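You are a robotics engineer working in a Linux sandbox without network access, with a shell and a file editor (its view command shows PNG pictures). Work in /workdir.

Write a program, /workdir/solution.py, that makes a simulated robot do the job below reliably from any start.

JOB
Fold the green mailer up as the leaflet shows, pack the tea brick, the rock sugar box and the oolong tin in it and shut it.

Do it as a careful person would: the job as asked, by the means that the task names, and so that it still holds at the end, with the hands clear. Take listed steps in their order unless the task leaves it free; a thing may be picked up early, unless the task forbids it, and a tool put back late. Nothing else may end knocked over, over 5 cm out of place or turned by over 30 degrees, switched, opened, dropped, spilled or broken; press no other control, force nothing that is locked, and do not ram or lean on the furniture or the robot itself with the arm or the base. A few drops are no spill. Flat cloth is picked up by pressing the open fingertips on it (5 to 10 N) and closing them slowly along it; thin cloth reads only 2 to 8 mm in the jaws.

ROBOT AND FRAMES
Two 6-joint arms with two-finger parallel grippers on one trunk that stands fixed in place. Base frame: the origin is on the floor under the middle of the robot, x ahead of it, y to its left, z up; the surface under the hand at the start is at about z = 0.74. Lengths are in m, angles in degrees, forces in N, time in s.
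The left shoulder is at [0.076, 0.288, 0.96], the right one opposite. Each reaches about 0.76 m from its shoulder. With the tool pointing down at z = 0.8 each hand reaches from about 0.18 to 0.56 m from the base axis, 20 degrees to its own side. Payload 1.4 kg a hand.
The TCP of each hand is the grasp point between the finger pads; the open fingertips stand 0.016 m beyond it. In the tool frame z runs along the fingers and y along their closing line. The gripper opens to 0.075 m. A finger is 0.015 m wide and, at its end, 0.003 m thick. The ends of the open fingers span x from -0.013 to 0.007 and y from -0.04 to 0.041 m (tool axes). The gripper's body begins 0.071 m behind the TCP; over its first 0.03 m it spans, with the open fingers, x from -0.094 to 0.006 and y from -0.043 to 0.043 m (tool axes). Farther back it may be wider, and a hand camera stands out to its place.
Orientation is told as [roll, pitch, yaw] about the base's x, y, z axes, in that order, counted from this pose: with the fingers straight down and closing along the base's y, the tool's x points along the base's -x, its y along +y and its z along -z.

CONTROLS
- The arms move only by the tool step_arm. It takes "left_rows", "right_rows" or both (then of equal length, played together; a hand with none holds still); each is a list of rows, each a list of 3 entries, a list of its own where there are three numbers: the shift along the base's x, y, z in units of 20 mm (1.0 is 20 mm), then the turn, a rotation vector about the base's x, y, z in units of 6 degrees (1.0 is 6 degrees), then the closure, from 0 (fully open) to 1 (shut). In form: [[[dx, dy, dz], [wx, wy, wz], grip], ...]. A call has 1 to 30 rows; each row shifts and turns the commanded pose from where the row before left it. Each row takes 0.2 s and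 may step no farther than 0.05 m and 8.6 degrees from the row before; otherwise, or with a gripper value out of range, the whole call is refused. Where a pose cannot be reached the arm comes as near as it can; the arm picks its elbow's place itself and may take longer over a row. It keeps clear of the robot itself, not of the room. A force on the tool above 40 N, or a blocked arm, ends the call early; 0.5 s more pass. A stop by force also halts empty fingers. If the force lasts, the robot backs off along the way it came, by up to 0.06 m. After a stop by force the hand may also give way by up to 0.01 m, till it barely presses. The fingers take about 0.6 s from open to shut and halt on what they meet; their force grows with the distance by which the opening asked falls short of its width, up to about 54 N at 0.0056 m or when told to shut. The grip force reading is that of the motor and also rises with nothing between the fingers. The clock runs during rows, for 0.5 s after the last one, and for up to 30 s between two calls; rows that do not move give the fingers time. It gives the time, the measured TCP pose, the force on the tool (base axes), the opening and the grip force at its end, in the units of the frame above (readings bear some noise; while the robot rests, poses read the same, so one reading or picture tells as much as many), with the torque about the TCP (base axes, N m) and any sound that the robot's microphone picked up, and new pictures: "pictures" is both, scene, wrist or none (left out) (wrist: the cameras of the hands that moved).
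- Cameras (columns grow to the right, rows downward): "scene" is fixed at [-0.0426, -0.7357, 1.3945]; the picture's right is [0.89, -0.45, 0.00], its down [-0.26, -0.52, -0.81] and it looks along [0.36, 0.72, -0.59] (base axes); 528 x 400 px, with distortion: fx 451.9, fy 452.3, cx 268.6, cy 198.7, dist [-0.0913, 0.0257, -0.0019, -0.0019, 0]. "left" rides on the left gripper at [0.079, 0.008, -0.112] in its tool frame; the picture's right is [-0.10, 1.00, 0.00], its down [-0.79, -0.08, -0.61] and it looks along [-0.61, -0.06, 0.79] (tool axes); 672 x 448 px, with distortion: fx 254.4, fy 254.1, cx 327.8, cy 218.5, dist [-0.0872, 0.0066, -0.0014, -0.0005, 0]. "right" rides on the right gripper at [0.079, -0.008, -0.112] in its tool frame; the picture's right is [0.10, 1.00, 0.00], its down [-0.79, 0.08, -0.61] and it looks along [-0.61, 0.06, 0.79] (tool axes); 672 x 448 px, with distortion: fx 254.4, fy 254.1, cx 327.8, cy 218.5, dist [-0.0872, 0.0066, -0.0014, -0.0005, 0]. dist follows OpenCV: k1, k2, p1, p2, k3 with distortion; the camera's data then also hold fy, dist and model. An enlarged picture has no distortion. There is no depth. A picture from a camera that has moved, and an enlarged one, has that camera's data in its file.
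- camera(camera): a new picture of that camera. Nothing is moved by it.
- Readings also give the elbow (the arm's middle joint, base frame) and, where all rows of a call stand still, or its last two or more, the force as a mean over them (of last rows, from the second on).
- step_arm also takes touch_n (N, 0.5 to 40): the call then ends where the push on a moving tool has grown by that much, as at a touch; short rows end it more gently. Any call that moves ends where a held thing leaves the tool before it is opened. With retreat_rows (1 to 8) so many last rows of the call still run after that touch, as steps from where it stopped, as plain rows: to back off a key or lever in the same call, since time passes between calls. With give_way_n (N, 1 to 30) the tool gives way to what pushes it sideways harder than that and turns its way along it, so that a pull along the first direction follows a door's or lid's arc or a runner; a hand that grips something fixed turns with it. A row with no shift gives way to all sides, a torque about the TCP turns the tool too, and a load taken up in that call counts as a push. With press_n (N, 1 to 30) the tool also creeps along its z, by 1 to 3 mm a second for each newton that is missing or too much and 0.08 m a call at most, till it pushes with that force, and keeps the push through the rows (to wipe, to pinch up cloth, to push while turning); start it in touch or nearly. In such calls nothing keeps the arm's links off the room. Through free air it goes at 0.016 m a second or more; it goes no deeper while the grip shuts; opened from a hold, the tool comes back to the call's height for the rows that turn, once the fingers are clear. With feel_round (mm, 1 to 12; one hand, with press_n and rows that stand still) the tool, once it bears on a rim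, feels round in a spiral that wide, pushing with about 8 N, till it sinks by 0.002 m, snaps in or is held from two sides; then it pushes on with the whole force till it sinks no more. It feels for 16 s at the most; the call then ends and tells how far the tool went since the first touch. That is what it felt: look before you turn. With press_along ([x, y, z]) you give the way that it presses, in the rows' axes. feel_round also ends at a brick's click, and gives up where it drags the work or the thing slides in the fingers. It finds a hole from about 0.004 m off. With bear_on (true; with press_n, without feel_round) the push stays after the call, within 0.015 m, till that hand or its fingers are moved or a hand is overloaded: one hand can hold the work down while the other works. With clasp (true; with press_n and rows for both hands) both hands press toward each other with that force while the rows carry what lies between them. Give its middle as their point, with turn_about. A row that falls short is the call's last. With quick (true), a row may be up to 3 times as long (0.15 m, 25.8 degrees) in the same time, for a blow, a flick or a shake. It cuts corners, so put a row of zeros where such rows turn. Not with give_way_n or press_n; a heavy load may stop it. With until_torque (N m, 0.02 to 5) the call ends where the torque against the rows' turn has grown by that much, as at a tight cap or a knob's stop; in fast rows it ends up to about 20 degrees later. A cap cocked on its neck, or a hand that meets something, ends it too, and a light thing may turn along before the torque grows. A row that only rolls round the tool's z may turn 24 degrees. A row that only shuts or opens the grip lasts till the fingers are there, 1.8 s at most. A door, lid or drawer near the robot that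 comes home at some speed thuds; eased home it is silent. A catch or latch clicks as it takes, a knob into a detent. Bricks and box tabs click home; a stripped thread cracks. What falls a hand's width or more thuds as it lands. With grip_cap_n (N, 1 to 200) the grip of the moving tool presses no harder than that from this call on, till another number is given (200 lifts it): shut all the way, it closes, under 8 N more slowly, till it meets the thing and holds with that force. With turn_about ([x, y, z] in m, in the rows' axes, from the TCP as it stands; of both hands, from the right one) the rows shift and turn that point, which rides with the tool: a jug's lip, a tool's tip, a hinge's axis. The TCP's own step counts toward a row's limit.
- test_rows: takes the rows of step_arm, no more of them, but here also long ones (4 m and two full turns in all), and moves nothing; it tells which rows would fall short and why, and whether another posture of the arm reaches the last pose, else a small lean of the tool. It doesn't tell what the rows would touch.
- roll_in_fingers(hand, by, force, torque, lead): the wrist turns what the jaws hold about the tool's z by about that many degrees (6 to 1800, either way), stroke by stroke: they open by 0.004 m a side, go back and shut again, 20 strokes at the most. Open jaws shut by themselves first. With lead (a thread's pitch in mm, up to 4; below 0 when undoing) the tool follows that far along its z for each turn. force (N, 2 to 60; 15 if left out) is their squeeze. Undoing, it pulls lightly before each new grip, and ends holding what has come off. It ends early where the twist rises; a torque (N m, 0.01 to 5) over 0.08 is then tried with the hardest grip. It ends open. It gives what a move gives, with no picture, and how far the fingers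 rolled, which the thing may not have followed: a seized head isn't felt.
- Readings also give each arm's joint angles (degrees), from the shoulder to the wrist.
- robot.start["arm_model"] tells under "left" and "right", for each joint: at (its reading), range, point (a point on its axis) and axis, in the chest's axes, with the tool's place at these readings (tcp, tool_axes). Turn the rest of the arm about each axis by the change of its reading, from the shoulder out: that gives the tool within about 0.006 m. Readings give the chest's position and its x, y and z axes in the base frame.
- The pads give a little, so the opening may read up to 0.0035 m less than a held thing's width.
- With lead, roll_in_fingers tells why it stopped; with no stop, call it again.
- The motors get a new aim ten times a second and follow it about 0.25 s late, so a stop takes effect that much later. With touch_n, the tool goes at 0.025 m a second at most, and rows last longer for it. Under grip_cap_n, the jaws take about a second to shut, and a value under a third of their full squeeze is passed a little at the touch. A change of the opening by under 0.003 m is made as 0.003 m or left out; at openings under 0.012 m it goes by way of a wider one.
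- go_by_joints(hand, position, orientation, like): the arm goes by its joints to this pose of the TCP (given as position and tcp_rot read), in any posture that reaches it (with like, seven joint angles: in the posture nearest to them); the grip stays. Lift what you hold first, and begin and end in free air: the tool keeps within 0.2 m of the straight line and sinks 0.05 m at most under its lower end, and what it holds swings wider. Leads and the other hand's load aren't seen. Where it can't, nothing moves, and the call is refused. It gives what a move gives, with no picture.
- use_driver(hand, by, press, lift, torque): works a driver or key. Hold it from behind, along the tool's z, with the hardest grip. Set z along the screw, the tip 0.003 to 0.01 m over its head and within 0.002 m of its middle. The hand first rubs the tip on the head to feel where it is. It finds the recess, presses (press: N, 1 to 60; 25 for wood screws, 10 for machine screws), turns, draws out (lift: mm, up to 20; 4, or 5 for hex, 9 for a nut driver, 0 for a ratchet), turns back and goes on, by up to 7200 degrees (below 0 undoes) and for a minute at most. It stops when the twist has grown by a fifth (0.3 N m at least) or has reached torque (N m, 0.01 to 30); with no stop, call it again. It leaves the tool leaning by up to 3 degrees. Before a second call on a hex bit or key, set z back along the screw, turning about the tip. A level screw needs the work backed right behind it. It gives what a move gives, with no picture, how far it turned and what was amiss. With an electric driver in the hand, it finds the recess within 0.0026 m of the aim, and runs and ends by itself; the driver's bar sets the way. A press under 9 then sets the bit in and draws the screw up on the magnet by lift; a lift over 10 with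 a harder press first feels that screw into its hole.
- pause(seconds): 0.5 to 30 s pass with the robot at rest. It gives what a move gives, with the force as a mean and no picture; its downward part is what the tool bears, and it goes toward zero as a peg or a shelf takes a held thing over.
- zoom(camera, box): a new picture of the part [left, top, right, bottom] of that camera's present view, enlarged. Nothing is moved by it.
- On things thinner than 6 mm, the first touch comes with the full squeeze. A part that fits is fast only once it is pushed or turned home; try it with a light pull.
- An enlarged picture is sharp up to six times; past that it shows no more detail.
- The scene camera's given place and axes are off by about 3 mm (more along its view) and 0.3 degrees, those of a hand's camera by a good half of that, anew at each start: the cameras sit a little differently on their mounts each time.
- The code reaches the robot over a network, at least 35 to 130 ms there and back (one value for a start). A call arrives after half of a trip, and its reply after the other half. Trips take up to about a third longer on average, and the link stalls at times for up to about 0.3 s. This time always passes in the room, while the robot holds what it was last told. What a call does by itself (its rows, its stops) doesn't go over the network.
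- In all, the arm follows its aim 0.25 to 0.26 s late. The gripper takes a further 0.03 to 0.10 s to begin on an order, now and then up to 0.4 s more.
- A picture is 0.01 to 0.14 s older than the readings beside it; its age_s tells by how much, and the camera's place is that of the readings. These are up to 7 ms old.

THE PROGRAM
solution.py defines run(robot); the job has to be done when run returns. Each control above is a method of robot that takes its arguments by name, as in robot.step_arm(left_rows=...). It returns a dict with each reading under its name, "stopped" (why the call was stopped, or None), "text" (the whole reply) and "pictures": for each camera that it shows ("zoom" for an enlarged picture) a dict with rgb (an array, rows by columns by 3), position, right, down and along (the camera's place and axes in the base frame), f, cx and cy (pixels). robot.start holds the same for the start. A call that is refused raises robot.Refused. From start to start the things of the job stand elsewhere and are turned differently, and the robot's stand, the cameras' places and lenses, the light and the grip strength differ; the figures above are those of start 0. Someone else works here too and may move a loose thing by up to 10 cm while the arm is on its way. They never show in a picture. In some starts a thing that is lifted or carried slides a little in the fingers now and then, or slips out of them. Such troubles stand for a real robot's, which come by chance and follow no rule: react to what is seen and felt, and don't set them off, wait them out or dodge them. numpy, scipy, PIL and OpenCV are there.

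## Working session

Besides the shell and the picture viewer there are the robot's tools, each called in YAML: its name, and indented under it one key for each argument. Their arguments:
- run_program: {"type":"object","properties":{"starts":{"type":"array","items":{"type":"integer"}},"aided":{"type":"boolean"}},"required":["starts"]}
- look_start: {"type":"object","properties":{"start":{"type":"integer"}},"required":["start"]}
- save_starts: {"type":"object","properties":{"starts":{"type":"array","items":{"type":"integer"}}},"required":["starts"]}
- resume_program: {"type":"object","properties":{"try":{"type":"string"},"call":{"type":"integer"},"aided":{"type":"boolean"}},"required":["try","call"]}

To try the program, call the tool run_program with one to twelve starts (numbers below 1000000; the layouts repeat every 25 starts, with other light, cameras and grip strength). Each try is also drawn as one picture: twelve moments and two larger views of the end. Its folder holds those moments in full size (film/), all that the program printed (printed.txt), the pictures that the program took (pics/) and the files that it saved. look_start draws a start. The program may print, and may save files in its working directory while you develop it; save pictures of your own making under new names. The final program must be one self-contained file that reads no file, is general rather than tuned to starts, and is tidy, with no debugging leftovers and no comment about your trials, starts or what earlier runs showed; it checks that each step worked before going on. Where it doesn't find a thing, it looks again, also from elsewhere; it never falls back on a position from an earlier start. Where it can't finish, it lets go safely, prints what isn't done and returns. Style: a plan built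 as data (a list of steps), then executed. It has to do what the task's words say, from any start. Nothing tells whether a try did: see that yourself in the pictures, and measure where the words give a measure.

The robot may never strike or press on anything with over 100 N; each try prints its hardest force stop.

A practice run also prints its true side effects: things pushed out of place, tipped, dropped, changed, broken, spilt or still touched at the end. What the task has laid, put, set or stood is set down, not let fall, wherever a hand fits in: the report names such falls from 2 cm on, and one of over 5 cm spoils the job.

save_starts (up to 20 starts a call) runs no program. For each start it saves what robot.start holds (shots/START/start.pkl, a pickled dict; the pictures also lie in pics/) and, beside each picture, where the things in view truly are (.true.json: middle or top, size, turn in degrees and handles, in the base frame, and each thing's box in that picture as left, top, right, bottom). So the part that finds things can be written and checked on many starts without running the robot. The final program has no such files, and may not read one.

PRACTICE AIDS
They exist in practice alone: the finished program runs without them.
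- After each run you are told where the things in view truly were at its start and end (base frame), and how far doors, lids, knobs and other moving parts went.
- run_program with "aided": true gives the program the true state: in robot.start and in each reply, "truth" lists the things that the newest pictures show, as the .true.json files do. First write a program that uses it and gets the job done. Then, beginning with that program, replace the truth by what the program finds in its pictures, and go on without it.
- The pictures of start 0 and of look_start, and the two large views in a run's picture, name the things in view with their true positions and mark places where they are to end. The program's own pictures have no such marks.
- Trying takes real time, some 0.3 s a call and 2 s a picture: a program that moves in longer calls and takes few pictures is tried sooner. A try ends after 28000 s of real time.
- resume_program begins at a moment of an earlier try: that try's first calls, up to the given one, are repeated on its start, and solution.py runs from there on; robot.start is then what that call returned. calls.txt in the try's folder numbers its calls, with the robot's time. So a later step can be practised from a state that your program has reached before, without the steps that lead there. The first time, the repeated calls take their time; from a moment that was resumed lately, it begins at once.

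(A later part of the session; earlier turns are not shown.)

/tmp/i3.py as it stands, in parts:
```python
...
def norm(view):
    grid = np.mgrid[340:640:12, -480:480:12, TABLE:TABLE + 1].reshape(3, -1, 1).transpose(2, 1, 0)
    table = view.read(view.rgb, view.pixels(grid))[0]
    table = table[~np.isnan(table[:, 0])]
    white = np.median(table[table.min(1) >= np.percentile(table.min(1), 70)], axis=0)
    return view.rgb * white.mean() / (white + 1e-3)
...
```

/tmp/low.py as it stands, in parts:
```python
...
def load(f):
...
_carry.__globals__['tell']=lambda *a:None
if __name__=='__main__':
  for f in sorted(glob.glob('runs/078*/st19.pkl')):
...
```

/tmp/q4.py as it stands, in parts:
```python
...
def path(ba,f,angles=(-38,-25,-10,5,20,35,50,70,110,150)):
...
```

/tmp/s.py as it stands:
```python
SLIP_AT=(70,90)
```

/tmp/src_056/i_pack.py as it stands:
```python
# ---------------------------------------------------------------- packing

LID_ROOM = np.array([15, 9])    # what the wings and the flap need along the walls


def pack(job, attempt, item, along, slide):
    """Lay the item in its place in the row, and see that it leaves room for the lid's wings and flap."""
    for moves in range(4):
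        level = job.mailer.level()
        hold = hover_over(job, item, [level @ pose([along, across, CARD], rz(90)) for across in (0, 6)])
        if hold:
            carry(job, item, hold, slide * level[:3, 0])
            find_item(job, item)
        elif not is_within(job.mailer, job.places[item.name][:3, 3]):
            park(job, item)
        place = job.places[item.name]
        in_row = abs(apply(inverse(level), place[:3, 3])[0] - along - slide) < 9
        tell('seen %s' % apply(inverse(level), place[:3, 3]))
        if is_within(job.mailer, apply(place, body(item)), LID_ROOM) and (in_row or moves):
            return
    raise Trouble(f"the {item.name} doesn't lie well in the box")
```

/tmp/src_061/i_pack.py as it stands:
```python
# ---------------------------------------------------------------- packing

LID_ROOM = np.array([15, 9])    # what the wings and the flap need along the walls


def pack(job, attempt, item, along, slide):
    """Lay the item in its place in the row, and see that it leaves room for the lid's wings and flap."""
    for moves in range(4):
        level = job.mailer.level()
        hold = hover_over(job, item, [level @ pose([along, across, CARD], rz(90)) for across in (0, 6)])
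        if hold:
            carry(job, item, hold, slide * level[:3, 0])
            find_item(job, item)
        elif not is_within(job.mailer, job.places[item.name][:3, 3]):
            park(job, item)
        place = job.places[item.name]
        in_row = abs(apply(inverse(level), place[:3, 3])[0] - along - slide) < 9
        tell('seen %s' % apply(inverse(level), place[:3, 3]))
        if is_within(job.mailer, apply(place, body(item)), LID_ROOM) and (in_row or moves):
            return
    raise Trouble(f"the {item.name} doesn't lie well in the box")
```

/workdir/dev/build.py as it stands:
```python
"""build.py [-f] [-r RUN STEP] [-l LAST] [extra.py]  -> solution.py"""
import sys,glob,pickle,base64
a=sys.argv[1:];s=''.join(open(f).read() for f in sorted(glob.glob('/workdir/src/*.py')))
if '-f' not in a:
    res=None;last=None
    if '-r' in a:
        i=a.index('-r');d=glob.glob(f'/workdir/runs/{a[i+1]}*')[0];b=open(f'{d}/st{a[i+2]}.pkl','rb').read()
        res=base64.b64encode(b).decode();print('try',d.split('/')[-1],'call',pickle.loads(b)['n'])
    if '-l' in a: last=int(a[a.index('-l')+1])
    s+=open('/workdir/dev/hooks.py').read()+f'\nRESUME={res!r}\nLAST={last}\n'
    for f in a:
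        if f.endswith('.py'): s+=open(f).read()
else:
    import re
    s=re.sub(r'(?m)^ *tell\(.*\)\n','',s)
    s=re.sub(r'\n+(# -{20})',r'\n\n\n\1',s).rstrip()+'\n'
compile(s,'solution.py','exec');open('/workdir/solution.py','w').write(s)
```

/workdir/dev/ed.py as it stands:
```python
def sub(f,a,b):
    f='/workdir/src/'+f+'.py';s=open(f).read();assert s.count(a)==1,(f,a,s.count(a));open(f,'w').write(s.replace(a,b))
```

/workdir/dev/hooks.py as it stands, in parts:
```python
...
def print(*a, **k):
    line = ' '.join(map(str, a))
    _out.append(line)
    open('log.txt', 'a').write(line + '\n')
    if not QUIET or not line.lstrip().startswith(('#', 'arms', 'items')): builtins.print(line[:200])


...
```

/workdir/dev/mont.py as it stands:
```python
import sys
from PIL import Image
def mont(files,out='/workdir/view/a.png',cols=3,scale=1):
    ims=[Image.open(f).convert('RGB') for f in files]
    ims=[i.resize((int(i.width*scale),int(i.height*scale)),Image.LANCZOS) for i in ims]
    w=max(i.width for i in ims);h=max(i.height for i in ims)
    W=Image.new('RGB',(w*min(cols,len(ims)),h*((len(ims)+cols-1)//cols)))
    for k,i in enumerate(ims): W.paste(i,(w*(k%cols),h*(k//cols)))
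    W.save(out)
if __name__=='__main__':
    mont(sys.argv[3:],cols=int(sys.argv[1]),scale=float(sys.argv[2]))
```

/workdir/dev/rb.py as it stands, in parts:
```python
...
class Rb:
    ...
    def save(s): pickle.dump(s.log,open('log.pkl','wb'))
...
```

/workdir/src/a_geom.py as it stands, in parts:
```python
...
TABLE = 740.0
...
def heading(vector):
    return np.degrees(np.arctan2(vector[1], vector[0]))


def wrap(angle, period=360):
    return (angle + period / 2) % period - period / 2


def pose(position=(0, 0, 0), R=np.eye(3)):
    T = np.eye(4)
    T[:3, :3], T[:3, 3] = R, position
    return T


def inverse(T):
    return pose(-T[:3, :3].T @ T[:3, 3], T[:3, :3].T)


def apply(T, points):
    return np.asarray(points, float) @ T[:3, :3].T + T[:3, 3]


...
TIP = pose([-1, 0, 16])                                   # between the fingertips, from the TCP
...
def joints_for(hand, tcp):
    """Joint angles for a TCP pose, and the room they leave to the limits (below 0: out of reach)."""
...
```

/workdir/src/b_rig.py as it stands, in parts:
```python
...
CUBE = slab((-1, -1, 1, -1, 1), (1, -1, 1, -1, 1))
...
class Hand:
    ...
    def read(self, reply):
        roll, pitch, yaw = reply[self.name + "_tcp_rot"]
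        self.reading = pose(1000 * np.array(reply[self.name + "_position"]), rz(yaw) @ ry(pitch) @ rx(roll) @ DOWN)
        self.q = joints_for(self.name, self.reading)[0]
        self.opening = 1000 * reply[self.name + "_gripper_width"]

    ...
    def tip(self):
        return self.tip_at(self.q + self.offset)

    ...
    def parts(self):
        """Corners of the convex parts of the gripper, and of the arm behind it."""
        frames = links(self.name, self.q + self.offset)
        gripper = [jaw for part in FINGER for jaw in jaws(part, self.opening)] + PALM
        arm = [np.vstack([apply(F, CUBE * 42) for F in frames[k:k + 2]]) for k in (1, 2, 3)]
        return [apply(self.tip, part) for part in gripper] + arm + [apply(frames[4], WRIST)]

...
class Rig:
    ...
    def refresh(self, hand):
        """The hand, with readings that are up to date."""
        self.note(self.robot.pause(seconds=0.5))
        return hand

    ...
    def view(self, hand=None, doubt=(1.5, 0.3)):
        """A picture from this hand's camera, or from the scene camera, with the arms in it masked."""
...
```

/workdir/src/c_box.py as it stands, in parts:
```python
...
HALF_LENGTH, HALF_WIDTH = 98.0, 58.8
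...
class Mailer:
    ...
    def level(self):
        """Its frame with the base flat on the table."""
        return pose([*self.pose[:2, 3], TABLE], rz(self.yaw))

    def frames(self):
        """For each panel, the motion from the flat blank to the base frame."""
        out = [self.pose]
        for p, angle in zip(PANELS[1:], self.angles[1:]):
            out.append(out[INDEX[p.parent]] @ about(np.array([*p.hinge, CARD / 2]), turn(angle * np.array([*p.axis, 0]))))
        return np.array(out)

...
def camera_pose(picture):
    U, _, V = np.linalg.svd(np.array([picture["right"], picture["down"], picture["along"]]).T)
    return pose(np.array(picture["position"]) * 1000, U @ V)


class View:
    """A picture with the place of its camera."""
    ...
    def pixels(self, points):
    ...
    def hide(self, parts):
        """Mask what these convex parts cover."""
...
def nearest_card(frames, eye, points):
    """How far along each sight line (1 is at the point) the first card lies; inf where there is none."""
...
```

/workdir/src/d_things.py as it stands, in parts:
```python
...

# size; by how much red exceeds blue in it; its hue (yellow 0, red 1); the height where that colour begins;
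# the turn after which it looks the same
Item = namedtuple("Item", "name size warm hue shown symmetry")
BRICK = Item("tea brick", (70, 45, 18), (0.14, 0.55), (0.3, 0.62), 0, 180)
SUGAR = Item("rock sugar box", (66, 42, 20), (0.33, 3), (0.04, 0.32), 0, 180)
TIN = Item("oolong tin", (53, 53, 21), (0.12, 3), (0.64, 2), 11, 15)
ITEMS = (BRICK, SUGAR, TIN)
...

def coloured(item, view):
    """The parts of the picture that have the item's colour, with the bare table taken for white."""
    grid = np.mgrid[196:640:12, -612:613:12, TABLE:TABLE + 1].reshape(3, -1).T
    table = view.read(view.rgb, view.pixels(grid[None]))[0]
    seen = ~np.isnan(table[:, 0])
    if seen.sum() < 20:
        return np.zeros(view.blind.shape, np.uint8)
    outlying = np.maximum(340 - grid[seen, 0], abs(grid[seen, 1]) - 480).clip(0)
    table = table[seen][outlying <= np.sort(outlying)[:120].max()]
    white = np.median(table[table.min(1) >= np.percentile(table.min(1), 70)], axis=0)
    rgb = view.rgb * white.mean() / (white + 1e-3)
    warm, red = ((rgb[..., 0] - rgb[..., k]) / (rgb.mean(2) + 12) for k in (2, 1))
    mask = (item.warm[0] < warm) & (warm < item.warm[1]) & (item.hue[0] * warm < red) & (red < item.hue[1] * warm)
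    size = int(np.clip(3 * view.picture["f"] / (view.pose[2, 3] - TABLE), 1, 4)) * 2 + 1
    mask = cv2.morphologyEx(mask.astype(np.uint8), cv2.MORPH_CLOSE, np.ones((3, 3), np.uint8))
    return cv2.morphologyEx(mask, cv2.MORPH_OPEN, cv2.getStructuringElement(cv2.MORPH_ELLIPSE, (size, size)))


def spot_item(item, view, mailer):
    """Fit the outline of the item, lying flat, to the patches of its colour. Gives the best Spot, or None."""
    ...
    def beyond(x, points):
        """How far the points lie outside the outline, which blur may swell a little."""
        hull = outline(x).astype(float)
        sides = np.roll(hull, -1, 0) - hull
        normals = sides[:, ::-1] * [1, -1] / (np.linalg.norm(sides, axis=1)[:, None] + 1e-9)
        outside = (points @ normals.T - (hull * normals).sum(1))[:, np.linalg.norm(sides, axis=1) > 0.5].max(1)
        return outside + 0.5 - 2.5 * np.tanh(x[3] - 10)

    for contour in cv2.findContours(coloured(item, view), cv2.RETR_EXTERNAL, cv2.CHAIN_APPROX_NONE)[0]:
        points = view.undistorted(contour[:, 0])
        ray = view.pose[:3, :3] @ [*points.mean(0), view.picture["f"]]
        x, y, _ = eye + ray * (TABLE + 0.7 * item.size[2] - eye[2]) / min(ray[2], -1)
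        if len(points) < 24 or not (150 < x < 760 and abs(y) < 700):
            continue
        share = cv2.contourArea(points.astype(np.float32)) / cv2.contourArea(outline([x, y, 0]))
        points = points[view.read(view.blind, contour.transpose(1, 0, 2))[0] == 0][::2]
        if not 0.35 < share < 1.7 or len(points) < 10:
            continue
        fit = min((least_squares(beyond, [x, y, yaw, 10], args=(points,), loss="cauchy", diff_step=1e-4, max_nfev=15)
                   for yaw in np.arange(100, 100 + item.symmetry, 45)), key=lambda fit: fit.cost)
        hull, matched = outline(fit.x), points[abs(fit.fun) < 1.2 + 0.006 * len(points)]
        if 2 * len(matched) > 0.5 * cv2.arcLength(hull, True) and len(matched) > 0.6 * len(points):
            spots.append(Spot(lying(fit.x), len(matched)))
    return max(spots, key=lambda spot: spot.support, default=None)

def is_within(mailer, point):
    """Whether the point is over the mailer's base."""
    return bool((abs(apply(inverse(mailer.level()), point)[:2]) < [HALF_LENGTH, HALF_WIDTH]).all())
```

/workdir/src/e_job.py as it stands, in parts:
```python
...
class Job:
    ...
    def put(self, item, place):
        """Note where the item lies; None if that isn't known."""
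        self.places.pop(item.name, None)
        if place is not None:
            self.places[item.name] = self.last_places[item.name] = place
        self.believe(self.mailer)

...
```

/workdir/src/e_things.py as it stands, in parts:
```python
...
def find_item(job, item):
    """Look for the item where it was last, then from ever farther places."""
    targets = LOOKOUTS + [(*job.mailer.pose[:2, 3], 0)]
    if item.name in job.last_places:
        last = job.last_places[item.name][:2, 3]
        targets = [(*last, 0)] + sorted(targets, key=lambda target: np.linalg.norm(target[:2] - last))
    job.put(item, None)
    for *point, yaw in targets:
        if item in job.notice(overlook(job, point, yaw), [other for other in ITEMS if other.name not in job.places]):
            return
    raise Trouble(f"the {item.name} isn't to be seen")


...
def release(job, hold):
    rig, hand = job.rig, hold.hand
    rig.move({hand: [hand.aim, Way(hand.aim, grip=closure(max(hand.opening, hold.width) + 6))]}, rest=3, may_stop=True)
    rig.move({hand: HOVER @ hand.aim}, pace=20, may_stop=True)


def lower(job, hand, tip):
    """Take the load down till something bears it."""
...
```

View /workdir/view/a.png

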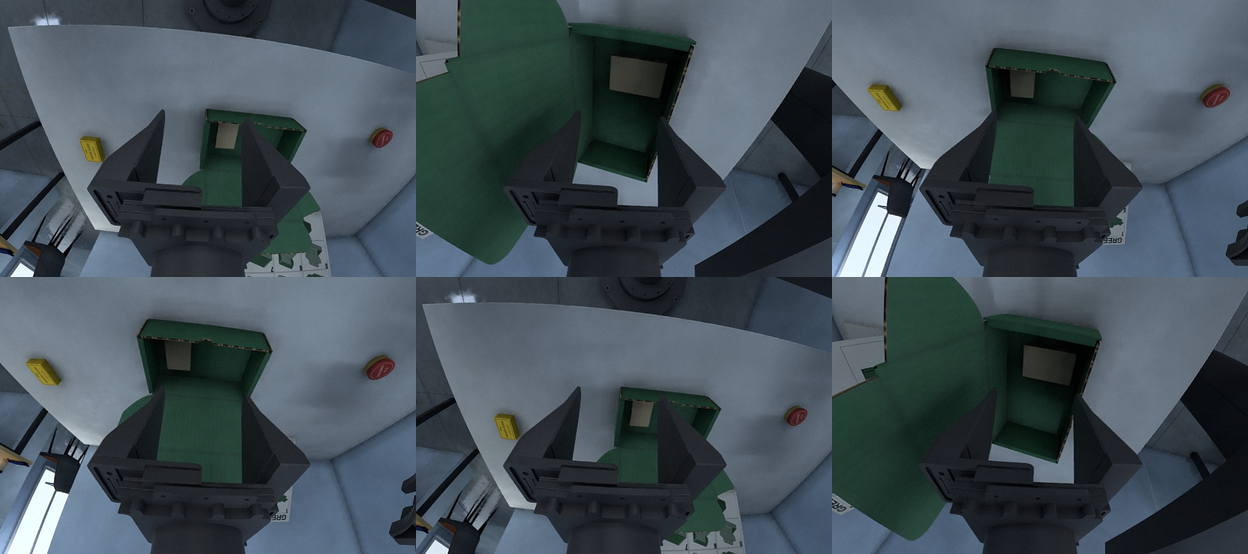

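```bash
cd /workdir; cat dev/lib.py | head -20; cat > /tmp/seen.py <<'E'
import sys,json; sys.argv=sys.argv[:1]
exec(open('/tmp/low.py').read().split("if __name__")[0])
from PIL import Image
job=load('runs/078_start107/st19.pkl')
def getview(job,f):
    c=json.load(open(f.replace('.png','.json'))); c=c.get('camera',c) if isinstance(c.get('camera'),dict) else c
    c['rgb']=np.array(Image.open(f).convert('RGB')); h=job.rig.right if 'right' in f else job.rig.left
    h.q=joints_for(h.name,camera_pose(c)@inverse(h.eye))[0]; h.opening=75
    v=View(c,h.tip@inverse(TIP)@h.eye@h.mount,(1,1)); v.hide(h.parts()[:5]); return v
if __name__=='__main__':
  ims=[]
  for n in (557,563,565,567,569,572):
    v=getview(job,f'runs/081_start107/pics/{n}_right.png'); m=coloured(BRICK,v); s=spot_item(BRICK,v,job.mailer)
    u=v.pixels(apply(job.mailer.level(),[47,0,21])).astype(int)
    print(n,m.sum(),v.rgb[u[1],u[0]], s and apply(inverse(job.mailer.level()),s.place[:3,3]))
    im=(v.picture['rgb']*1.6).clip(0,255).astype(np.uint8); cv2.drawContours(im,cv2.findContours(m,cv2.RETR_EXTERNAL,cv2.CHAIN_APPROX_NONE)[0],-1,(255,0,255),1)
    ims.append(cv2.resize(cv2.getRectSubPix(im,(160,120),(float(u[0]),float(u[1]))),None,fx=2,fy=2))
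  Image.fromarray(np.vstack([np.hstack(ims[:3]),np.hstack(ims[3:])])).save('view/a.png')
E
python3 /tmp/seen.py
```

```text
"""G = all names of the program (offline); load_look(path), load_job(run,k)"""
import glob,pickle,numpy as np,copy
np.set_printoptions(precision=1,suppress=True,linewidth=200)
G={}
exec(''.join(open(f).read() for f in sorted(glob.glob('/workdir/src/*.py'))),G)
def mk(d):
    m=G['Mailer'](d['pose']);vars(m).update(d);return m
def load_look(p):
    d=pickle.load(open(p,'rb'));vs=[]
    for pic,where,doubt,blind in d['views']:
        v=G['View'](pic,where,doubt);v.blind=blind.astype(np.float32);vs.append(v)
    return mk(d['before']),d['args'],d['truth'] and mk(d['truth']),vs
class NS: pass
def bare_job(m):
    j=NS();j.mailer=m;j.rig=NS();H={}
    for n in G['HANDS']:
        h=G['Hand'].__new__(G['Hand']);h.name=n;h.side=G['SIDE'][n];h.offset=np.zeros(6);h.opening=3;H[n]=h
    j.rig.left,j.rig.right=H['left'],H['right'];j.rig.hands=[H['left'],H['right']]
    j.rig.other=lambda h:H['right'] if h is H['left'] else H['left'];return j

557 1385 [83.2 83.8 74.2] [26.6 -7.5  2.7]
563 369 [54.  56.9 49.6] None
565 621 [48.4 52.  44.4] None
567 516 [50.3 53.  45.8] None
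569 1380 [74.8 75.  65.4] [ 45.4 -10.3   2.7]
572 874 [46.6 48.7 42.2] None
```

View /workdir/view/a.png

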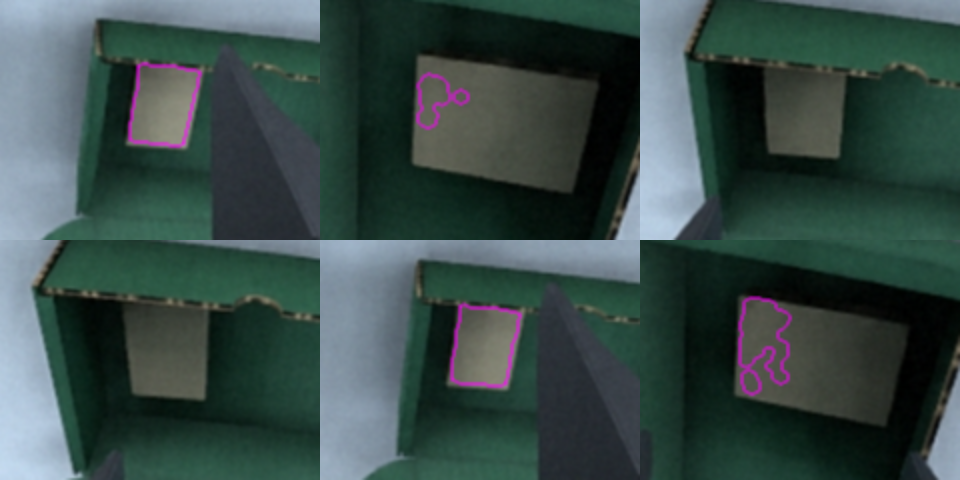

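```bash
cd /workdir; python3 - <<'E'
import sys; sys.path.insert(0,'dev')
from ed import sub
sub('d_things', '''def coloured(item, view):
    """The parts of the picture that have the item's colour, with the bare table taken for white."""''',
'''def coloured(item, view, mailer):
    """The parts of the picture that have the item's colour, with the bare table taken for white."""''')
sub('d_things', '''    mask = (item.warm[0] < warm) & (warm < item.warm[1]) & (item.hue[0] * warm < red) & (red < item.hue[1] * warm)
''', '''    cast = np.zeros(warm.shape, np.float32)     # between the box's walls, the light is green
    inside = apply(mailer.level(), CUBE * [HALF_LENGTH - 8, HALF_WIDTH - 4, 15] + [0, 0, 20])
    if mailer.locked and apply(inverse(view.pose), inside)[:, 2].min() > 25:
        cv2.fillConvexPoly(cast, cv2.convexHull(view.pixels(inside).clip(-3000, 3000).astype(np.int32)), 1)
    least = item.warm[0] + cast * (item.warm_in_box - item.warm[0])
    mask = (least < warm) & (warm < item.warm[1]) & (item.hue[0] * warm - 0.2 * cast < red) & (red < item.hue[1] * warm)
''')
sub('d_things', 'coloured(item, view), cv2', 'coloured(item, view, mailer), cv2')
sub('d_things', '''# size; by how much red exceeds blue in it; its hue (yellow 0, red 1); the height where that colour begins;
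# the turn after which it looks the same
Item = namedtuple("Item", "name size warm hue shown symmetry")''', '''# size; by how much red exceeds blue in it, and how much at least in the box; its hue (yellow 0, red 1);
# the height where that colour begins; the turn after which it looks the same
Item = namedtuple("Item", "name size warm warm_in_box hue shown symmetry")''')
sub('d_things', '(0.14, 0.55), ', '(0.14, 0.55), 0.04, ')
sub('d_things', '(0.33, 3), ', '(0.33, 3), 0.45, ')
sub('d_things', '(0.12, 3), ', '(0.12, 3), 0.12, ')
sub('d_things', '''        points = points[view.read(view.blind, contour.transpose(1, 0, 2))[0] == 0][::2]
''', '''        points = points[(view.read(view.blind, contour.transpose(1, 0, 2))[0] == 0) & ~is_cut_off(points)][::2]
''')
sub('d_things', '''    for contour in cv2.findContours(''', '''    def is_cut_off(points):
        """Where the patch ends at card that stands before the item."""
        outward = points - points.mean(0)
        points = points + outward / (np.linalg.norm(outward, axis=1)[:, None] + 1e-9) * 4
        rays = np.c_[points, np.full(len(points), view.picture["f"])] @ view.pose[:3, :3].T
        tops = eye + rays * (TABLE + item.size[2] + 12 - eye[2]) / rays[:, 2:].clip(max=-1)
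        return nearest_card(mailer.frames(), eye, tops) < 1

    for contour in cv2.findContours(''')
sub('e_things', "targets = [(*last, 0)] + sorted(", "targets = [(*last, 0), (*last, 90)] + sorted(")
E
sed -i 's/coloured(BRICK,v)/coloured(BRICK,v,job.mailer)/' /tmp/seen.py; python3 /tmp/seen.py
cat > /tmp/reg.py <<'E'
src=open('/tmp/seen.py').read().split("if __name__=='__main__'")[0]; exec(src)
O={}; exec(''.join(open(f).read() for f in sorted(glob.glob('/workdir/backup/src_079/*.py'))),O)
import collections; cnt=collections.Counter()
for r in sorted(glob.glob('runs/078*')):
    job=load(r+'/st19.pkl'); final=pickle.load(open(r+'/st22.pkl','rb'))['job']['places']; L=inverse(job.mailer.level())
    fs=sorted(glob.glob(r+'/pics/*.png'),key=lambda f:int(f.split('/')[-1].split('_')[0]))
    ks=[i for i,f in enumerate(fs) if 'scene' in f]; 
    a=[i for i,j in zip(ks,ks[1:]) if j-i>6][-1]; b=[j for j in ks if j>a][0]
    for f in fs[a+1:b-2]:
        v=getview(job,f)
        for it,ot in zip(ITEMS,O['ITEMS']):
            s,o=spot_item(it,v,job.mailer),O['spot_item'](ot,v,job.mailer)
            ps,po=[x and apply(L,x.place[:3,3])[:2] for x in (s,o)]
            same=(s is None)==(o is None) and (s is None or np.linalg.norm(ps-po)<2.5); cnt[same]+=1
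            if not same and any(p is not None and abs(p[0])<100 for p in (ps,po)): print(r[14:],f.split('/')[-1][:5],it.name[-5:],'new',ps,'old',po)
print(cnt)
E
python3 /tmp/reg.py
```

```text
557 1689 [83.2 83.8 74.2] None
563 5410 [54.  56.9 49.6] [45.3 -7.5  2.7]
565 2692 [48.4 52.  44.4] [45.9 -8.7  2.7]
567 2818 [50.3 53.  45.8] [44.  -8.   2.7]
569 1700 [74.8 75.  65.4] [ 45.3 -10.9   2.7]
572 4796 [46.6 48.7 42.2] [46.9 -6.4  2.7]
100 551_r brick new [49.9  1.9] old None
100 553_r brick new [47.9  2.4] old None
100 578_r brick new [48.3  2.7] old None
100 608_l brick new None old [50.4  5.2]
104 549_r brick new [50.2  3.7] old None
104 551_r brick new [48.2  4.6] old None
104 576_r brick new [48.   3.1] old None
104 601_l brick new None old [48.   5.7]
106 513_r brick new [51.1  3.7] old None
106 515_r brick new [49.3  4.1] old None
106 543_r brick new [48.2  1.6] old None
106 567_l brick new [48.8  6.1] old [47.8  3.6]
107 519_r brick new [50.5  2.3] old None
107 521_r brick new [48.1  2.4] old None
107 550_r brick new [48.6  3.6] old None
108 525_r brick new [52.2  5.5] old None
108 527_r brick new [49.8  5.8] old None
108 561_r brick new [48.9  4.7] old None
108 583_l brick new [52.4  8.6] old [50.6  3.1]
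110 501_r brick new [52.1  2.5] old None
110 503_r brick new [50.3  1.8] old None
110 535_r r box new [-2.8 12.2] old [-2.5  9.2]
110 563_l brick new None old [51.2  6.1]
112 460_r brick new [47.8  1.5] old None
112 462_r brick new [45.6  1.3] old None
112 489_r brick new [45.  -0.1] old None
112 516_l brick new [48.6  6.2] old [47.3  3.9]
120 464_r brick new [48.8  4.5] old None
120 466_r brick new [46.2  3.8] old None
120 496_r brick new [45.   2.9] old None
2 494_r brick new [46.9  5.6] old None
2 496_r brick new [44.4  5.9] old None
2 520_r brick new [44.3  3.8] old None
2 543_l brick new [49.6  9.6] old None
24 516_r brick new [49.6  7.5] old None
24 518_r brick new [48.   8.7] old None
24 544_r brick new [49.8 10.3] old [50.6 17.5]
24 544_r r box new [-0.1  7. ] old [-0.1  2.3]
Counter({np.True_: 235, False: 38})
```

```bash
cd /workdir; python3 dev/build.py -r 078_start107 19 -l 23 dev/slip.py /tmp/s.py
```

```text
try 078_start107 call 449
```

resume_program:
  try: "078_start107"
  call: 449
  aided: true

```text
start 107: the program ran to its end; ended at 1645 s after 239 calls; force stops 0; side effects: gift brick was dropped, not set down; tea brick was let fall 8 cm into its place; picture: runs/082_start107/film.png
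truly, at the start (base frame, m): green mailer middle [0.363, 0.063, 0.741], turned -88.0 degrees; tea brick middle [0.432, -0.21, 0.749], turned -64.0 degrees; green mailer inside top [0.367, 0.063, 0.743], turned -88.0 degrees; rock sugar box middle [0.558, -0.197, 0.75], turned 8.0 degrees; oolong tin middle [0.446, 0.309, 0.75], turned -52.0 degrees; green mailer right inner wall middle [0.371, -0.128, 0.741], turned to 0.0 degrees (shut 90.0, open 0.0); green mailer front wall middle [0.275, 0.06, 0.741], turned to 0.0 degrees (shut 90.0, open 0.0); green mailer right wall top middle [0.369, -0.096, 0.741], turned to 0.0 degrees (shut 90.0, open 0.0); green mailer left front ear middle [0.271, 0.18, 0.741], turned to -0.0 degrees (shut 90.0, open 0.0); green mailer left outer wall middle [0.357, 0.191, 0.741], turned to -0.0 degrees (shut 90.0, open 0.0); green mailer right outer wall middle [0.368, -0.064, 0.741], turned to -0.0 degrees (shut 90.0, open 0.0); green mailer left wall top middle [0.356, 0.223, 0.741], turned to 0.0 degrees (shut 90.0, open 0.0); green mailer right front ear middle [0.281, -0.061, 0.741], turned to -0.0 degrees (shut 90.0, open 0.0); green mailer left inner wall middle [0.354, 0.255, 0.741], turned to 0.0 degrees (shut 90.0, open 0.0); green mailer left back ear middle [0.444, 0.188, 0.741], turned to 0.0 degrees (shut 90.0, open 0.0); green mailer back wall middle [0.451, 0.067, 0.741], turned to -0.0 degrees (shut 90.0, open 0.0)
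truly, at the end (base frame, m): 
truly, parts that move: green mailer right inner wall turns from 90 (shut) to 0 (open) degrees: 0 at the start, 0 to 87 on the way, 87 at the end; green mailer front wall turns from 90 (shut) to 0 (open) degrees: 0 at the start, 0 to 90.1 on the way, 90.1 at the end; green mailer right wall top turns from 90 (shut) to 0 (open) degrees: 0 at the start, 0 to 92.3 on the way, 92.3 at the end; green mailer left front ear turns from 90 (shut) to 0 (open) degrees: -0 at the start, -0 to -0 on the way, -0 at the end; green mailer left outer wall turns from 90 (shut) to 0 (open) degrees: -0 at the start, -0 to 89.5 on the way, 89.5 at the end; green mailer right outer wall turns from 90 (shut) to 0 (open) degrees: -0 at the start, -0 to 89.5 on the way, 89.5 at the end; green mailer left wall top turns from 90 (shut) to 0 (open) degrees: 0 at the start, 0 to 92.9 on the way, 92.9 at the end; green mailer right front ear turns from 90 (shut) to 0 (open) degrees: -0 at the start, -0 to -0 on the way, -0 at the end
pack the tea brick: the arm stopped: emulated: the held thing left the tool
landed tea brick [181.4 -18.8  94. ] tilt 13 
pack the tea brick: the tea brick doesn't stay in sight
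landed tea brick [181.4 -18.8  94. ] tilt 13 
pack the tea brick: the tea brick doesn't stay in sight
landed tea brick [181.4 -18.8  94. ] tilt 13 
pack the tea brick: the tea brick doesn't stay in sight
landed tea brick [181.4 -18.8  94. ] tilt 13 
pack the tea brick: the tea brick doesn't stay in sight
FAILED at 19 pack the tea brick
END fr=90 ba=89 LFE=90 LBE=90 LW=90 LT=93 LI=86 RFE=90 RBE=90 RW=90 RT=92 RI=87
```

```bash
cd /workdir; grep -v "^landed\|^pack" runs/082_start107/log.txt | cut -c1-90 | sed -n 3,12p; F=$(ls runs/082_start107/pics/*right.png | sed -n '3,8p'); echo $F | xargs -n1 basename | tr '\n' ' '; python3 dev/mont.py 3 0.55 $F
```

```text
#463 SLIP tea brick at [ 63.4  -8.  118.2]
#472 look s486 m0.27 d [-16.7   1.2] 0.5 
#540 look s519 m0.25 d [-17.1   2.4] 0.5 
#592 look s521 m0.24 d [-17.    2.4] 0.5 
#643 look s519 m0.24 d [-16.4   2.3] 0.5 
#688 [19] pack the tea brick (11s) @426,-2,-90 | T@442,-4,-91
   items 
FAILED at 19 pack the tea brick
END fr=90 ba=89 LFE=90 LBE=90 LW=90 LT=93 LI=86 RFE=90 RBE=90 RW=90 RT=92 RI=87
532_right.png 534_right.png 536_right.png 538_right.png 540_right.png 541_right.png 
```

View /workdir/view/a.png

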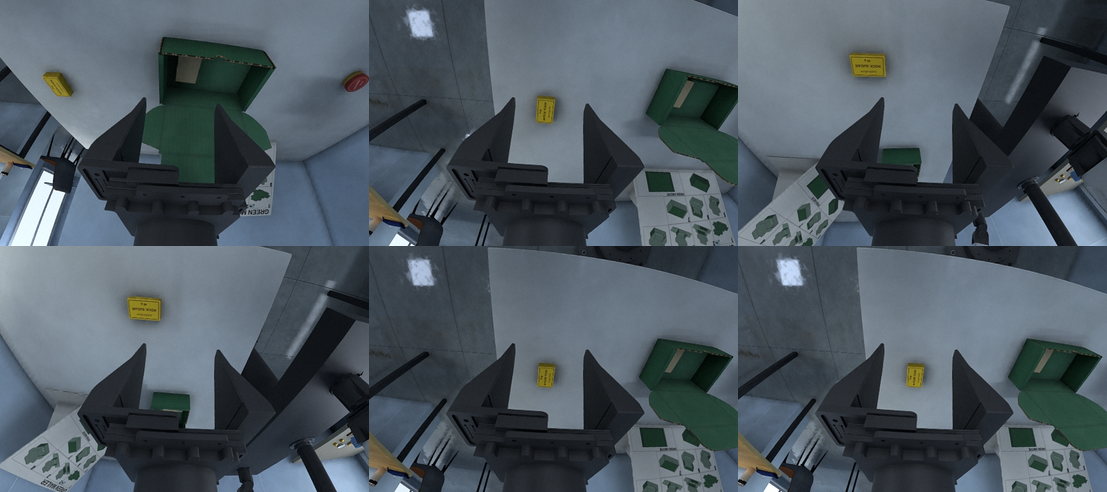

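```bash
cd /workdir; cat > /tmp/s2.py <<'E'
import sys; A=sys.argv[1:]
exec(open('/tmp/seen.py').read().split("if __name__=='__main__'")[0])
item={'b':BRICK,'s':SUGAR,'t':TIN}[A[1]]; ims=[]
job=load(A[4] if len(A)>4 else 'runs/078_start107/st19.pkl')
fs=sorted(glob.glob(f'runs/{A[0]}/pics/*t.png'),key=lambda f:int(f.split('/')[-1].split('_')[0]))
for f in fs:
    n=int(f.split('/')[-1].split('_')[0])
    if not int(A[2])<=n<=int(A[3]): continue
    v=getview(job,f); m=coloured(item,v,job.mailer); s=spot_item(item,v,job.mailer); L=inverse(job.mailer.level())
    print(n,'cam',apply(L,v.pose[:3,3]).round(), s and (apply(L,s.place[:3,3])[:2].round(),round(wrap(heading(s.place[:,0])-job.mailer.yaw,180))))
    u=v.pixels(apply(job.mailer.level(),[30,0,21]))
    im=(v.picture['rgb']*1.6).clip(0,255).astype(np.uint8); cv2.drawContours(im,cv2.findContours(m,cv2.RETR_EXTERNAL,cv2.CHAIN_APPROX_NONE)[0],-1,(255,0,255),1)
    ims.append(cv2.resize(cv2.getRectSubPix(im,(220,160),(float(u[0]),float(u[1]))),None,fx=1.2,fy=1.2))
ims=(ims+[ims[0]*0]*8)[:8]
Image.fromarray(np.vstack([np.hstack(ims[:4]),np.hstack(ims[4:])])).save('view/a.png')
E
python3 /tmp/s2.py 082_start107 b 545 585
```

```text
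545 cam [384. -52. 271.] None
547 cam [ 116. -175.  318.] None
549 cam [115. -93. 331.] (array([47., -7.]), 88)
555 cam [  36. -140.  153.] None
559 cam [  56. -176.  272.] (array([ 45., -11.]), 89)
565 cam [  37. -144.  155.] None
568 cam [  52. -181.  271.] (array([ 45., -10.]), 88)
574 cam [  34. -144.  153.] None
577 cam [  52. -181.  272.] (array([ 45., -11.]), 88)
584 cam [  35. -144.  152.] None
```

View /workdir/view/a.png

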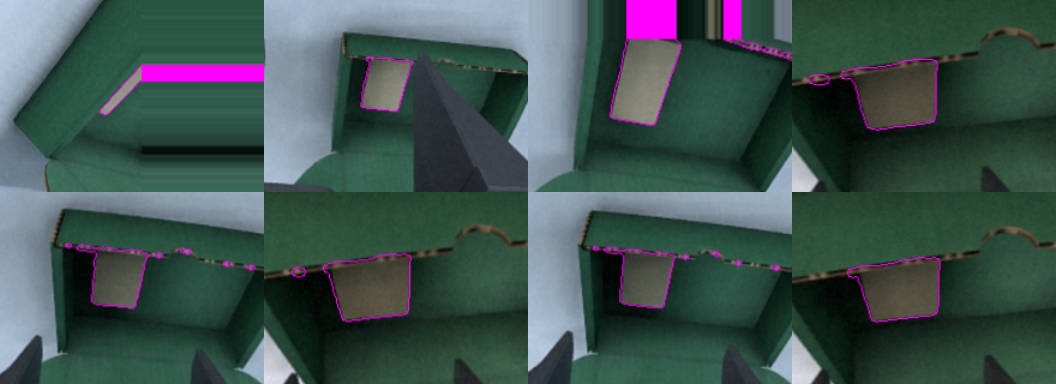

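```bash
cd /workdir; python3 - <<'E'
import sys; sys.path.insert(0,'dev')
from ed import sub
sub('e_things', '''        if item.name not in job.places:
            find_item(job, item)
        hold, expected''', '''        lost = item.name not in job.places
        if lost:
            find_item(job, item)
        hold, expected''')
sub('e_things', '''[item]):
            job.put(item, None)
''', '''[item]):
            if lost and is_within(job.mailer, expected[:3, 3]):     # just seen from above; from here a wall hides it
                return hold
            job.put(item, None)
''')
sub('e_things', '''        if abs(rig.refresh(hand).opening - hold.width) < 6:
''', '''        job.last_places[item.name] = rig.refresh(hand).tip
        if abs(hand.opening - hold.width) < 6:
''')
sub('e_things', '''            lower(job, hand, hold.pick)
            release(job, hold)
''', '''            lower(job, hand, hold.pick)
            release(job, hold)
            job.last_places[item.name] = hold.pick
''')
E
python3 dev/build.py -r 078_start107 19 -l 23 dev/slip.py /tmp/s.py
```

```text
try 078_start107 call 449
```

resume_program:
  try: "078_start107"
  call: 449
  aided: true

```text
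start 107: the program ran to its end; ended at 1664 s after 274 calls; force stops 0; side effects: gift sugar was dropped, not set down; rock sugar box was let fall 10 cm into its place; picture: runs/083_start107/film.png
truly, at the start (base frame, m): green mailer middle [0.363, 0.063, 0.741], turned -88.0 degrees; tea brick middle [0.432, -0.21, 0.749], turned -64.0 degrees; green mailer inside top [0.367, 0.063, 0.743], turned -88.0 degrees; rock sugar box middle [0.558, -0.197, 0.75], turned 8.0 degrees; oolong tin middle [0.446, 0.309, 0.75], turned -52.0 degrees; green mailer right inner wall middle [0.371, -0.128, 0.741], turned to 0.0 degrees (shut 90.0, open 0.0); green mailer front wall middle [0.275, 0.06, 0.741], turned to 0.0 degrees (shut 90.0, open 0.0); green mailer right wall top middle [0.369, -0.096, 0.741], turned to 0.0 degrees (shut 90.0, open 0.0); green mailer left front ear middle [0.271, 0.18, 0.741], turned to -0.0 degrees (shut 90.0, open 0.0); green mailer left outer wall middle [0.357, 0.191, 0.741], turned to -0.0 degrees (shut 90.0, open 0.0); green mailer right outer wall middle [0.368, -0.064, 0.741], turned to -0.0 degrees (shut 90.0, open 0.0); green mailer left wall top middle [0.356, 0.223, 0.741], turned to 0.0 degrees (shut 90.0, open 0.0); green mailer right front ear middle [0.281, -0.061, 0.741], turned to -0.0 degrees (shut 90.0, open 0.0); green mailer left inner wall middle [0.354, 0.255, 0.741], turned to 0.0 degrees (shut 90.0, open 0.0); green mailer left back ear middle [0.444, 0.188, 0.741], turned to 0.0 degrees (shut 90.0, open 0.0); green mailer back wall middle [0.451, 0.067, 0.741], turned to -0.0 degrees (shut 90.0, open 0.0)
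truly, at the end (base frame, m): green mailer middle [0.443, -0.01, 0.741], turned -89.0 degrees; tea brick middle [0.444, -0.062, 0.752], turned 1.0 degrees; green mailer inside top [0.447, -0.01, 0.743], turned -89.0 degrees; rock sugar box middle [0.452, -0.066, 0.782], turned -21.0 degrees; oolong tin middle [0.407, 0.371, 0.75], turned -149.0 degrees; green mailer left lid wing middle [0.502, 0.099, 0.858], turned to 0.0 degrees (shut 90.0, open 0.0); green mailer right lid wing middle [0.505, -0.118, 0.858], turned to 0.1 degrees (shut 90.0, open 0.0); green mailer right wall top middle [0.444, -0.106, 0.799], turned to 92.2 degrees (shut 90.0, open 0.0); green mailer right outer wall middle [0.444, -0.109, 0.771], turned to 89.5 degrees (shut 90.0, open 0.0); green mailer right inner wall middle [0.444, -0.102, 0.771], turned to 87.1 degrees (shut 90.0, open 0.0); green mailer left wall top middle [0.441, 0.085, 0.799], turned to 92.9 degrees (shut 90.0, open 0.0); green mailer tuck flap middle [0.504, -0.01, 0.94], turned to -0.0 degrees (shut 90.0, open 0.0); green mailer left outer wall middle [0.441, 0.088, 0.771], turned to 89.5 degrees (shut 90.0, open 0.0); green mailer left inner wall middle [0.441, 0.081, 0.771], turned to 86.4 degrees (shut 90.0, open 0.0); green mailer lid middle [0.503, -0.01, 0.857], turned to -0.2 degrees (shut 90.0, open 0.0); green mailer front wall middle [0.384, -0.011, 0.77], turned to 90.0 degrees (shut 90.0, open 0.0)
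truly, parts that move: green mailer right inner wall turns from 90 (shut) to 0 (open) degrees: 0 at the start, 0 to 87.1 on the way, 87.1 at the end; green mailer front wall turns from 90 (shut) to 0 (open) degrees: 0 at the start, 0 to 90.1 on the way, 90 at the end; green mailer right wall top turns from 90 (shut) to 0 (open) degrees: 0 at the start, 0 to 92.3 on the way, 92.2 at the end; green mailer left front ear turns from 90 (shut) to 0 (open) degrees: -0 at the start, -0 to 89.5 on the way, 89.5 at the end; green mailer left outer wall turns from 90 (shut) to 0 (open) degrees: -0 at the start, -0 to 89.5 on the way, 89.5 at the end; green mailer right outer wall turns from 90 (shut) to 0 (open) degrees: -0 at the start, -0 to 89.5 on the way, 89.5 at the end; green mailer left wall top turns from 90 (shut) to 0 (open) degrees: 0 at the start, 0 to 92.9 on the way, 92.9 at the end; green mailer right front ear turns from 90 (shut) to 0 (open) degrees: -0 at the start, -0 to -0 on the way, -0 at the end
pack the tea brick: the arm stopped: emulated: the held thing left the tool
landed tea brick [181.4 -19.8  93. ] tilt 13 
pack the rock sugar box: the arm stopped: emulated: the held thing left the tool
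landed rock sugar box [178.  -4.  11.] tilt 177 
pack the rock sugar box: the arm stopped: emulated: the held thing left the tool
landed rock sugar box [56.  9. 42.] tilt 90 fresh
pack the rock sugar box: the rock sugar box isn't in the jaws
landed rock sugar box [56.1  8.  42. ] tilt 90 fresh
pack the rock sugar box: the rock sugar box isn't to be seen
landed rock sugar box [56.1  8.  42. ] tilt 90 fresh
pack the rock sugar box: the rock sugar box doesn't lie well in the box
FAILED at 20 pack the rock sugar box
END fr=90 ba=89 LFE=90 LBE=90 LW=90 LT=93 LI=86 RFE=90 RBE=90 RW=90 RT=92 RI=87
```

```bash
cd /workdir; sed -n '/^def hover_over/,/^def pick_up/p;/^def slide_toward/,/^# ----/p' src/e_things.py; cat src/i_pack.py
```

```text
def hover_over(job, item, goals, choose=choose_hold):
    """Bring a hand over the item, and aim anew till its camera shows the item where it was expected."""
    rig = job.rig
    for _ in range(5):
        lost = item.name not in job.places
        if lost:
            find_item(job, item)
        hold, expected = choose(job, item, goals), job.places[item.name]
        if not hold:
            return None
        job.stand_back(rig.other(hold.hand))
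        rig.travel(hold.hand, HOVER @ hold.pick, OPEN)
        rig.settle(hold.hand)
        if item not in job.notice(rig.view(hold.hand), [item]):
            if lost and is_within(job.mailer, expected[:3, 3]):     # just seen from above; from here a wall hides it
                return hold
            job.put(item, None)
            continue
        seen = job.places[item.name]
        twist = wrap(heading(seen[:, 0]) - heading(expected[:, 0]), item.symmetry) * (item.symmetry == 180)
        shift = (seen - expected)[:3, 3]
        tell('hover %s %.1f' % (shift, twist))
        if np.linalg.norm(shift) < 9 and abs(twist) < 8:
            return hold._replace(pick=pose(shift) @ about(expected[:3, 3], rz(twist)) @ hold.pick)
    raise Trouble(f"the {item.name} doesn't stay in sight")


def pick_up(job, item, hold):
def slide_toward(job, item, goal):
    """Slide an item that the jaws can't get at, with fingertips on its top. Gives whether a hand could do so."""
    rig = job.rig
    hold = hover_over(job, item, [goal], choose_press)
    if not hold:
        return False
    hand, shift = hold.hand, (hold.drop - hold.pick)[:3, 3]
    pull = 2 * shift / (np.linalg.norm(shift) + 1) - [0, 0, 4]
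    rig.move({hand: Way(pose([0, 0, 45]) @ hold.pick, grip=SHUT)}, pace=20, rest=2)
    rig.settle(hand)
    rig.move({hand: landing(hold.pick, 4)}, pace=8, rest=1)
    rig.move({hand: [Way(hold.pick, pull), Way(hold.drop, pull)]}, pace=10, rest=1)
    rig.move({hand: [hold.drop, HOVER @ hold.drop]}, pace=20)
    job.put(item, hold.goal)
    find_item(job, item)
    return True


# ---------------------------------------------------------------- making room
# ---------------------------------------------------------------- packing

WING_ROOM, FLAP_ROOM = 15, 9
ROW = {BRICK: (49, 0), SUGAR: (-8, 7), TIN: (-55, 9)}     # where along the box each is set down, and how far it is slid on


def leaves_room(job, item):
    """Whether the item lies in the box, clear of the sides for the lid's wings and of the front for its flap."""
    place = job.places[item.name]
    x, y, _ = apply(inverse(job.mailer.level()) @ place, body(item)).T
    return is_within(job.mailer, place[:3, 3]) and abs(x).max() < HALF_LENGTH - WING_ROOM and y.min() > FLAP_ROOM - HALF_WIDTH


def in_box(job, along, across=0):
    return job.mailer.level() @ pose([along, across, CARD], rz(90))


def pack(job, attempt, item):
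    """Lay the item in its place in the row, and see that it lies well. If it has fallen in, it is laid anew."""
    along, slide = ROW[item]
    for moves in range(5):
        hold = hover_over(job, item, [in_box(job, along), in_box(job, along, 6)])
        if hold:
            carry(job, item, hold, slide * job.mailer.level()[:3, 0])
            find_item(job, item)
        elif is_within(job.mailer, job.places[item.name][:3, 3]):
            slide_toward(job, item, in_box(job, (along + slide + item.size[1] / 2 + WING_ROOM - HALF_LENGTH) / 2))
        else:
            park(job, item)
        off_row = apply(inverse(job.mailer.level()), job.places[item.name][:3, 3])[0] - along - slide
        tell('seen %.1f' % off_row)
        if leaves_room(job, item) and (hold and abs(off_row) < 9 or moves > 1):
            return
    raise Trouble(f"the {item.name} doesn't lie well in the box")


def check_row(job, attempt):
    """Look whether laying one item has pushed another into the lid's way, and put that right."""
    for item in job.notice(overlook(job, job.mailer.pose[:3, 3])):
        if not is_within(job.mailer, job.places[item.name][:3, 3]):
            pack(job, attempt, item)
        elif not leaves_room(job, item):
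            slide_toward(job, item, in_box(job, sum(ROW[item])))
```

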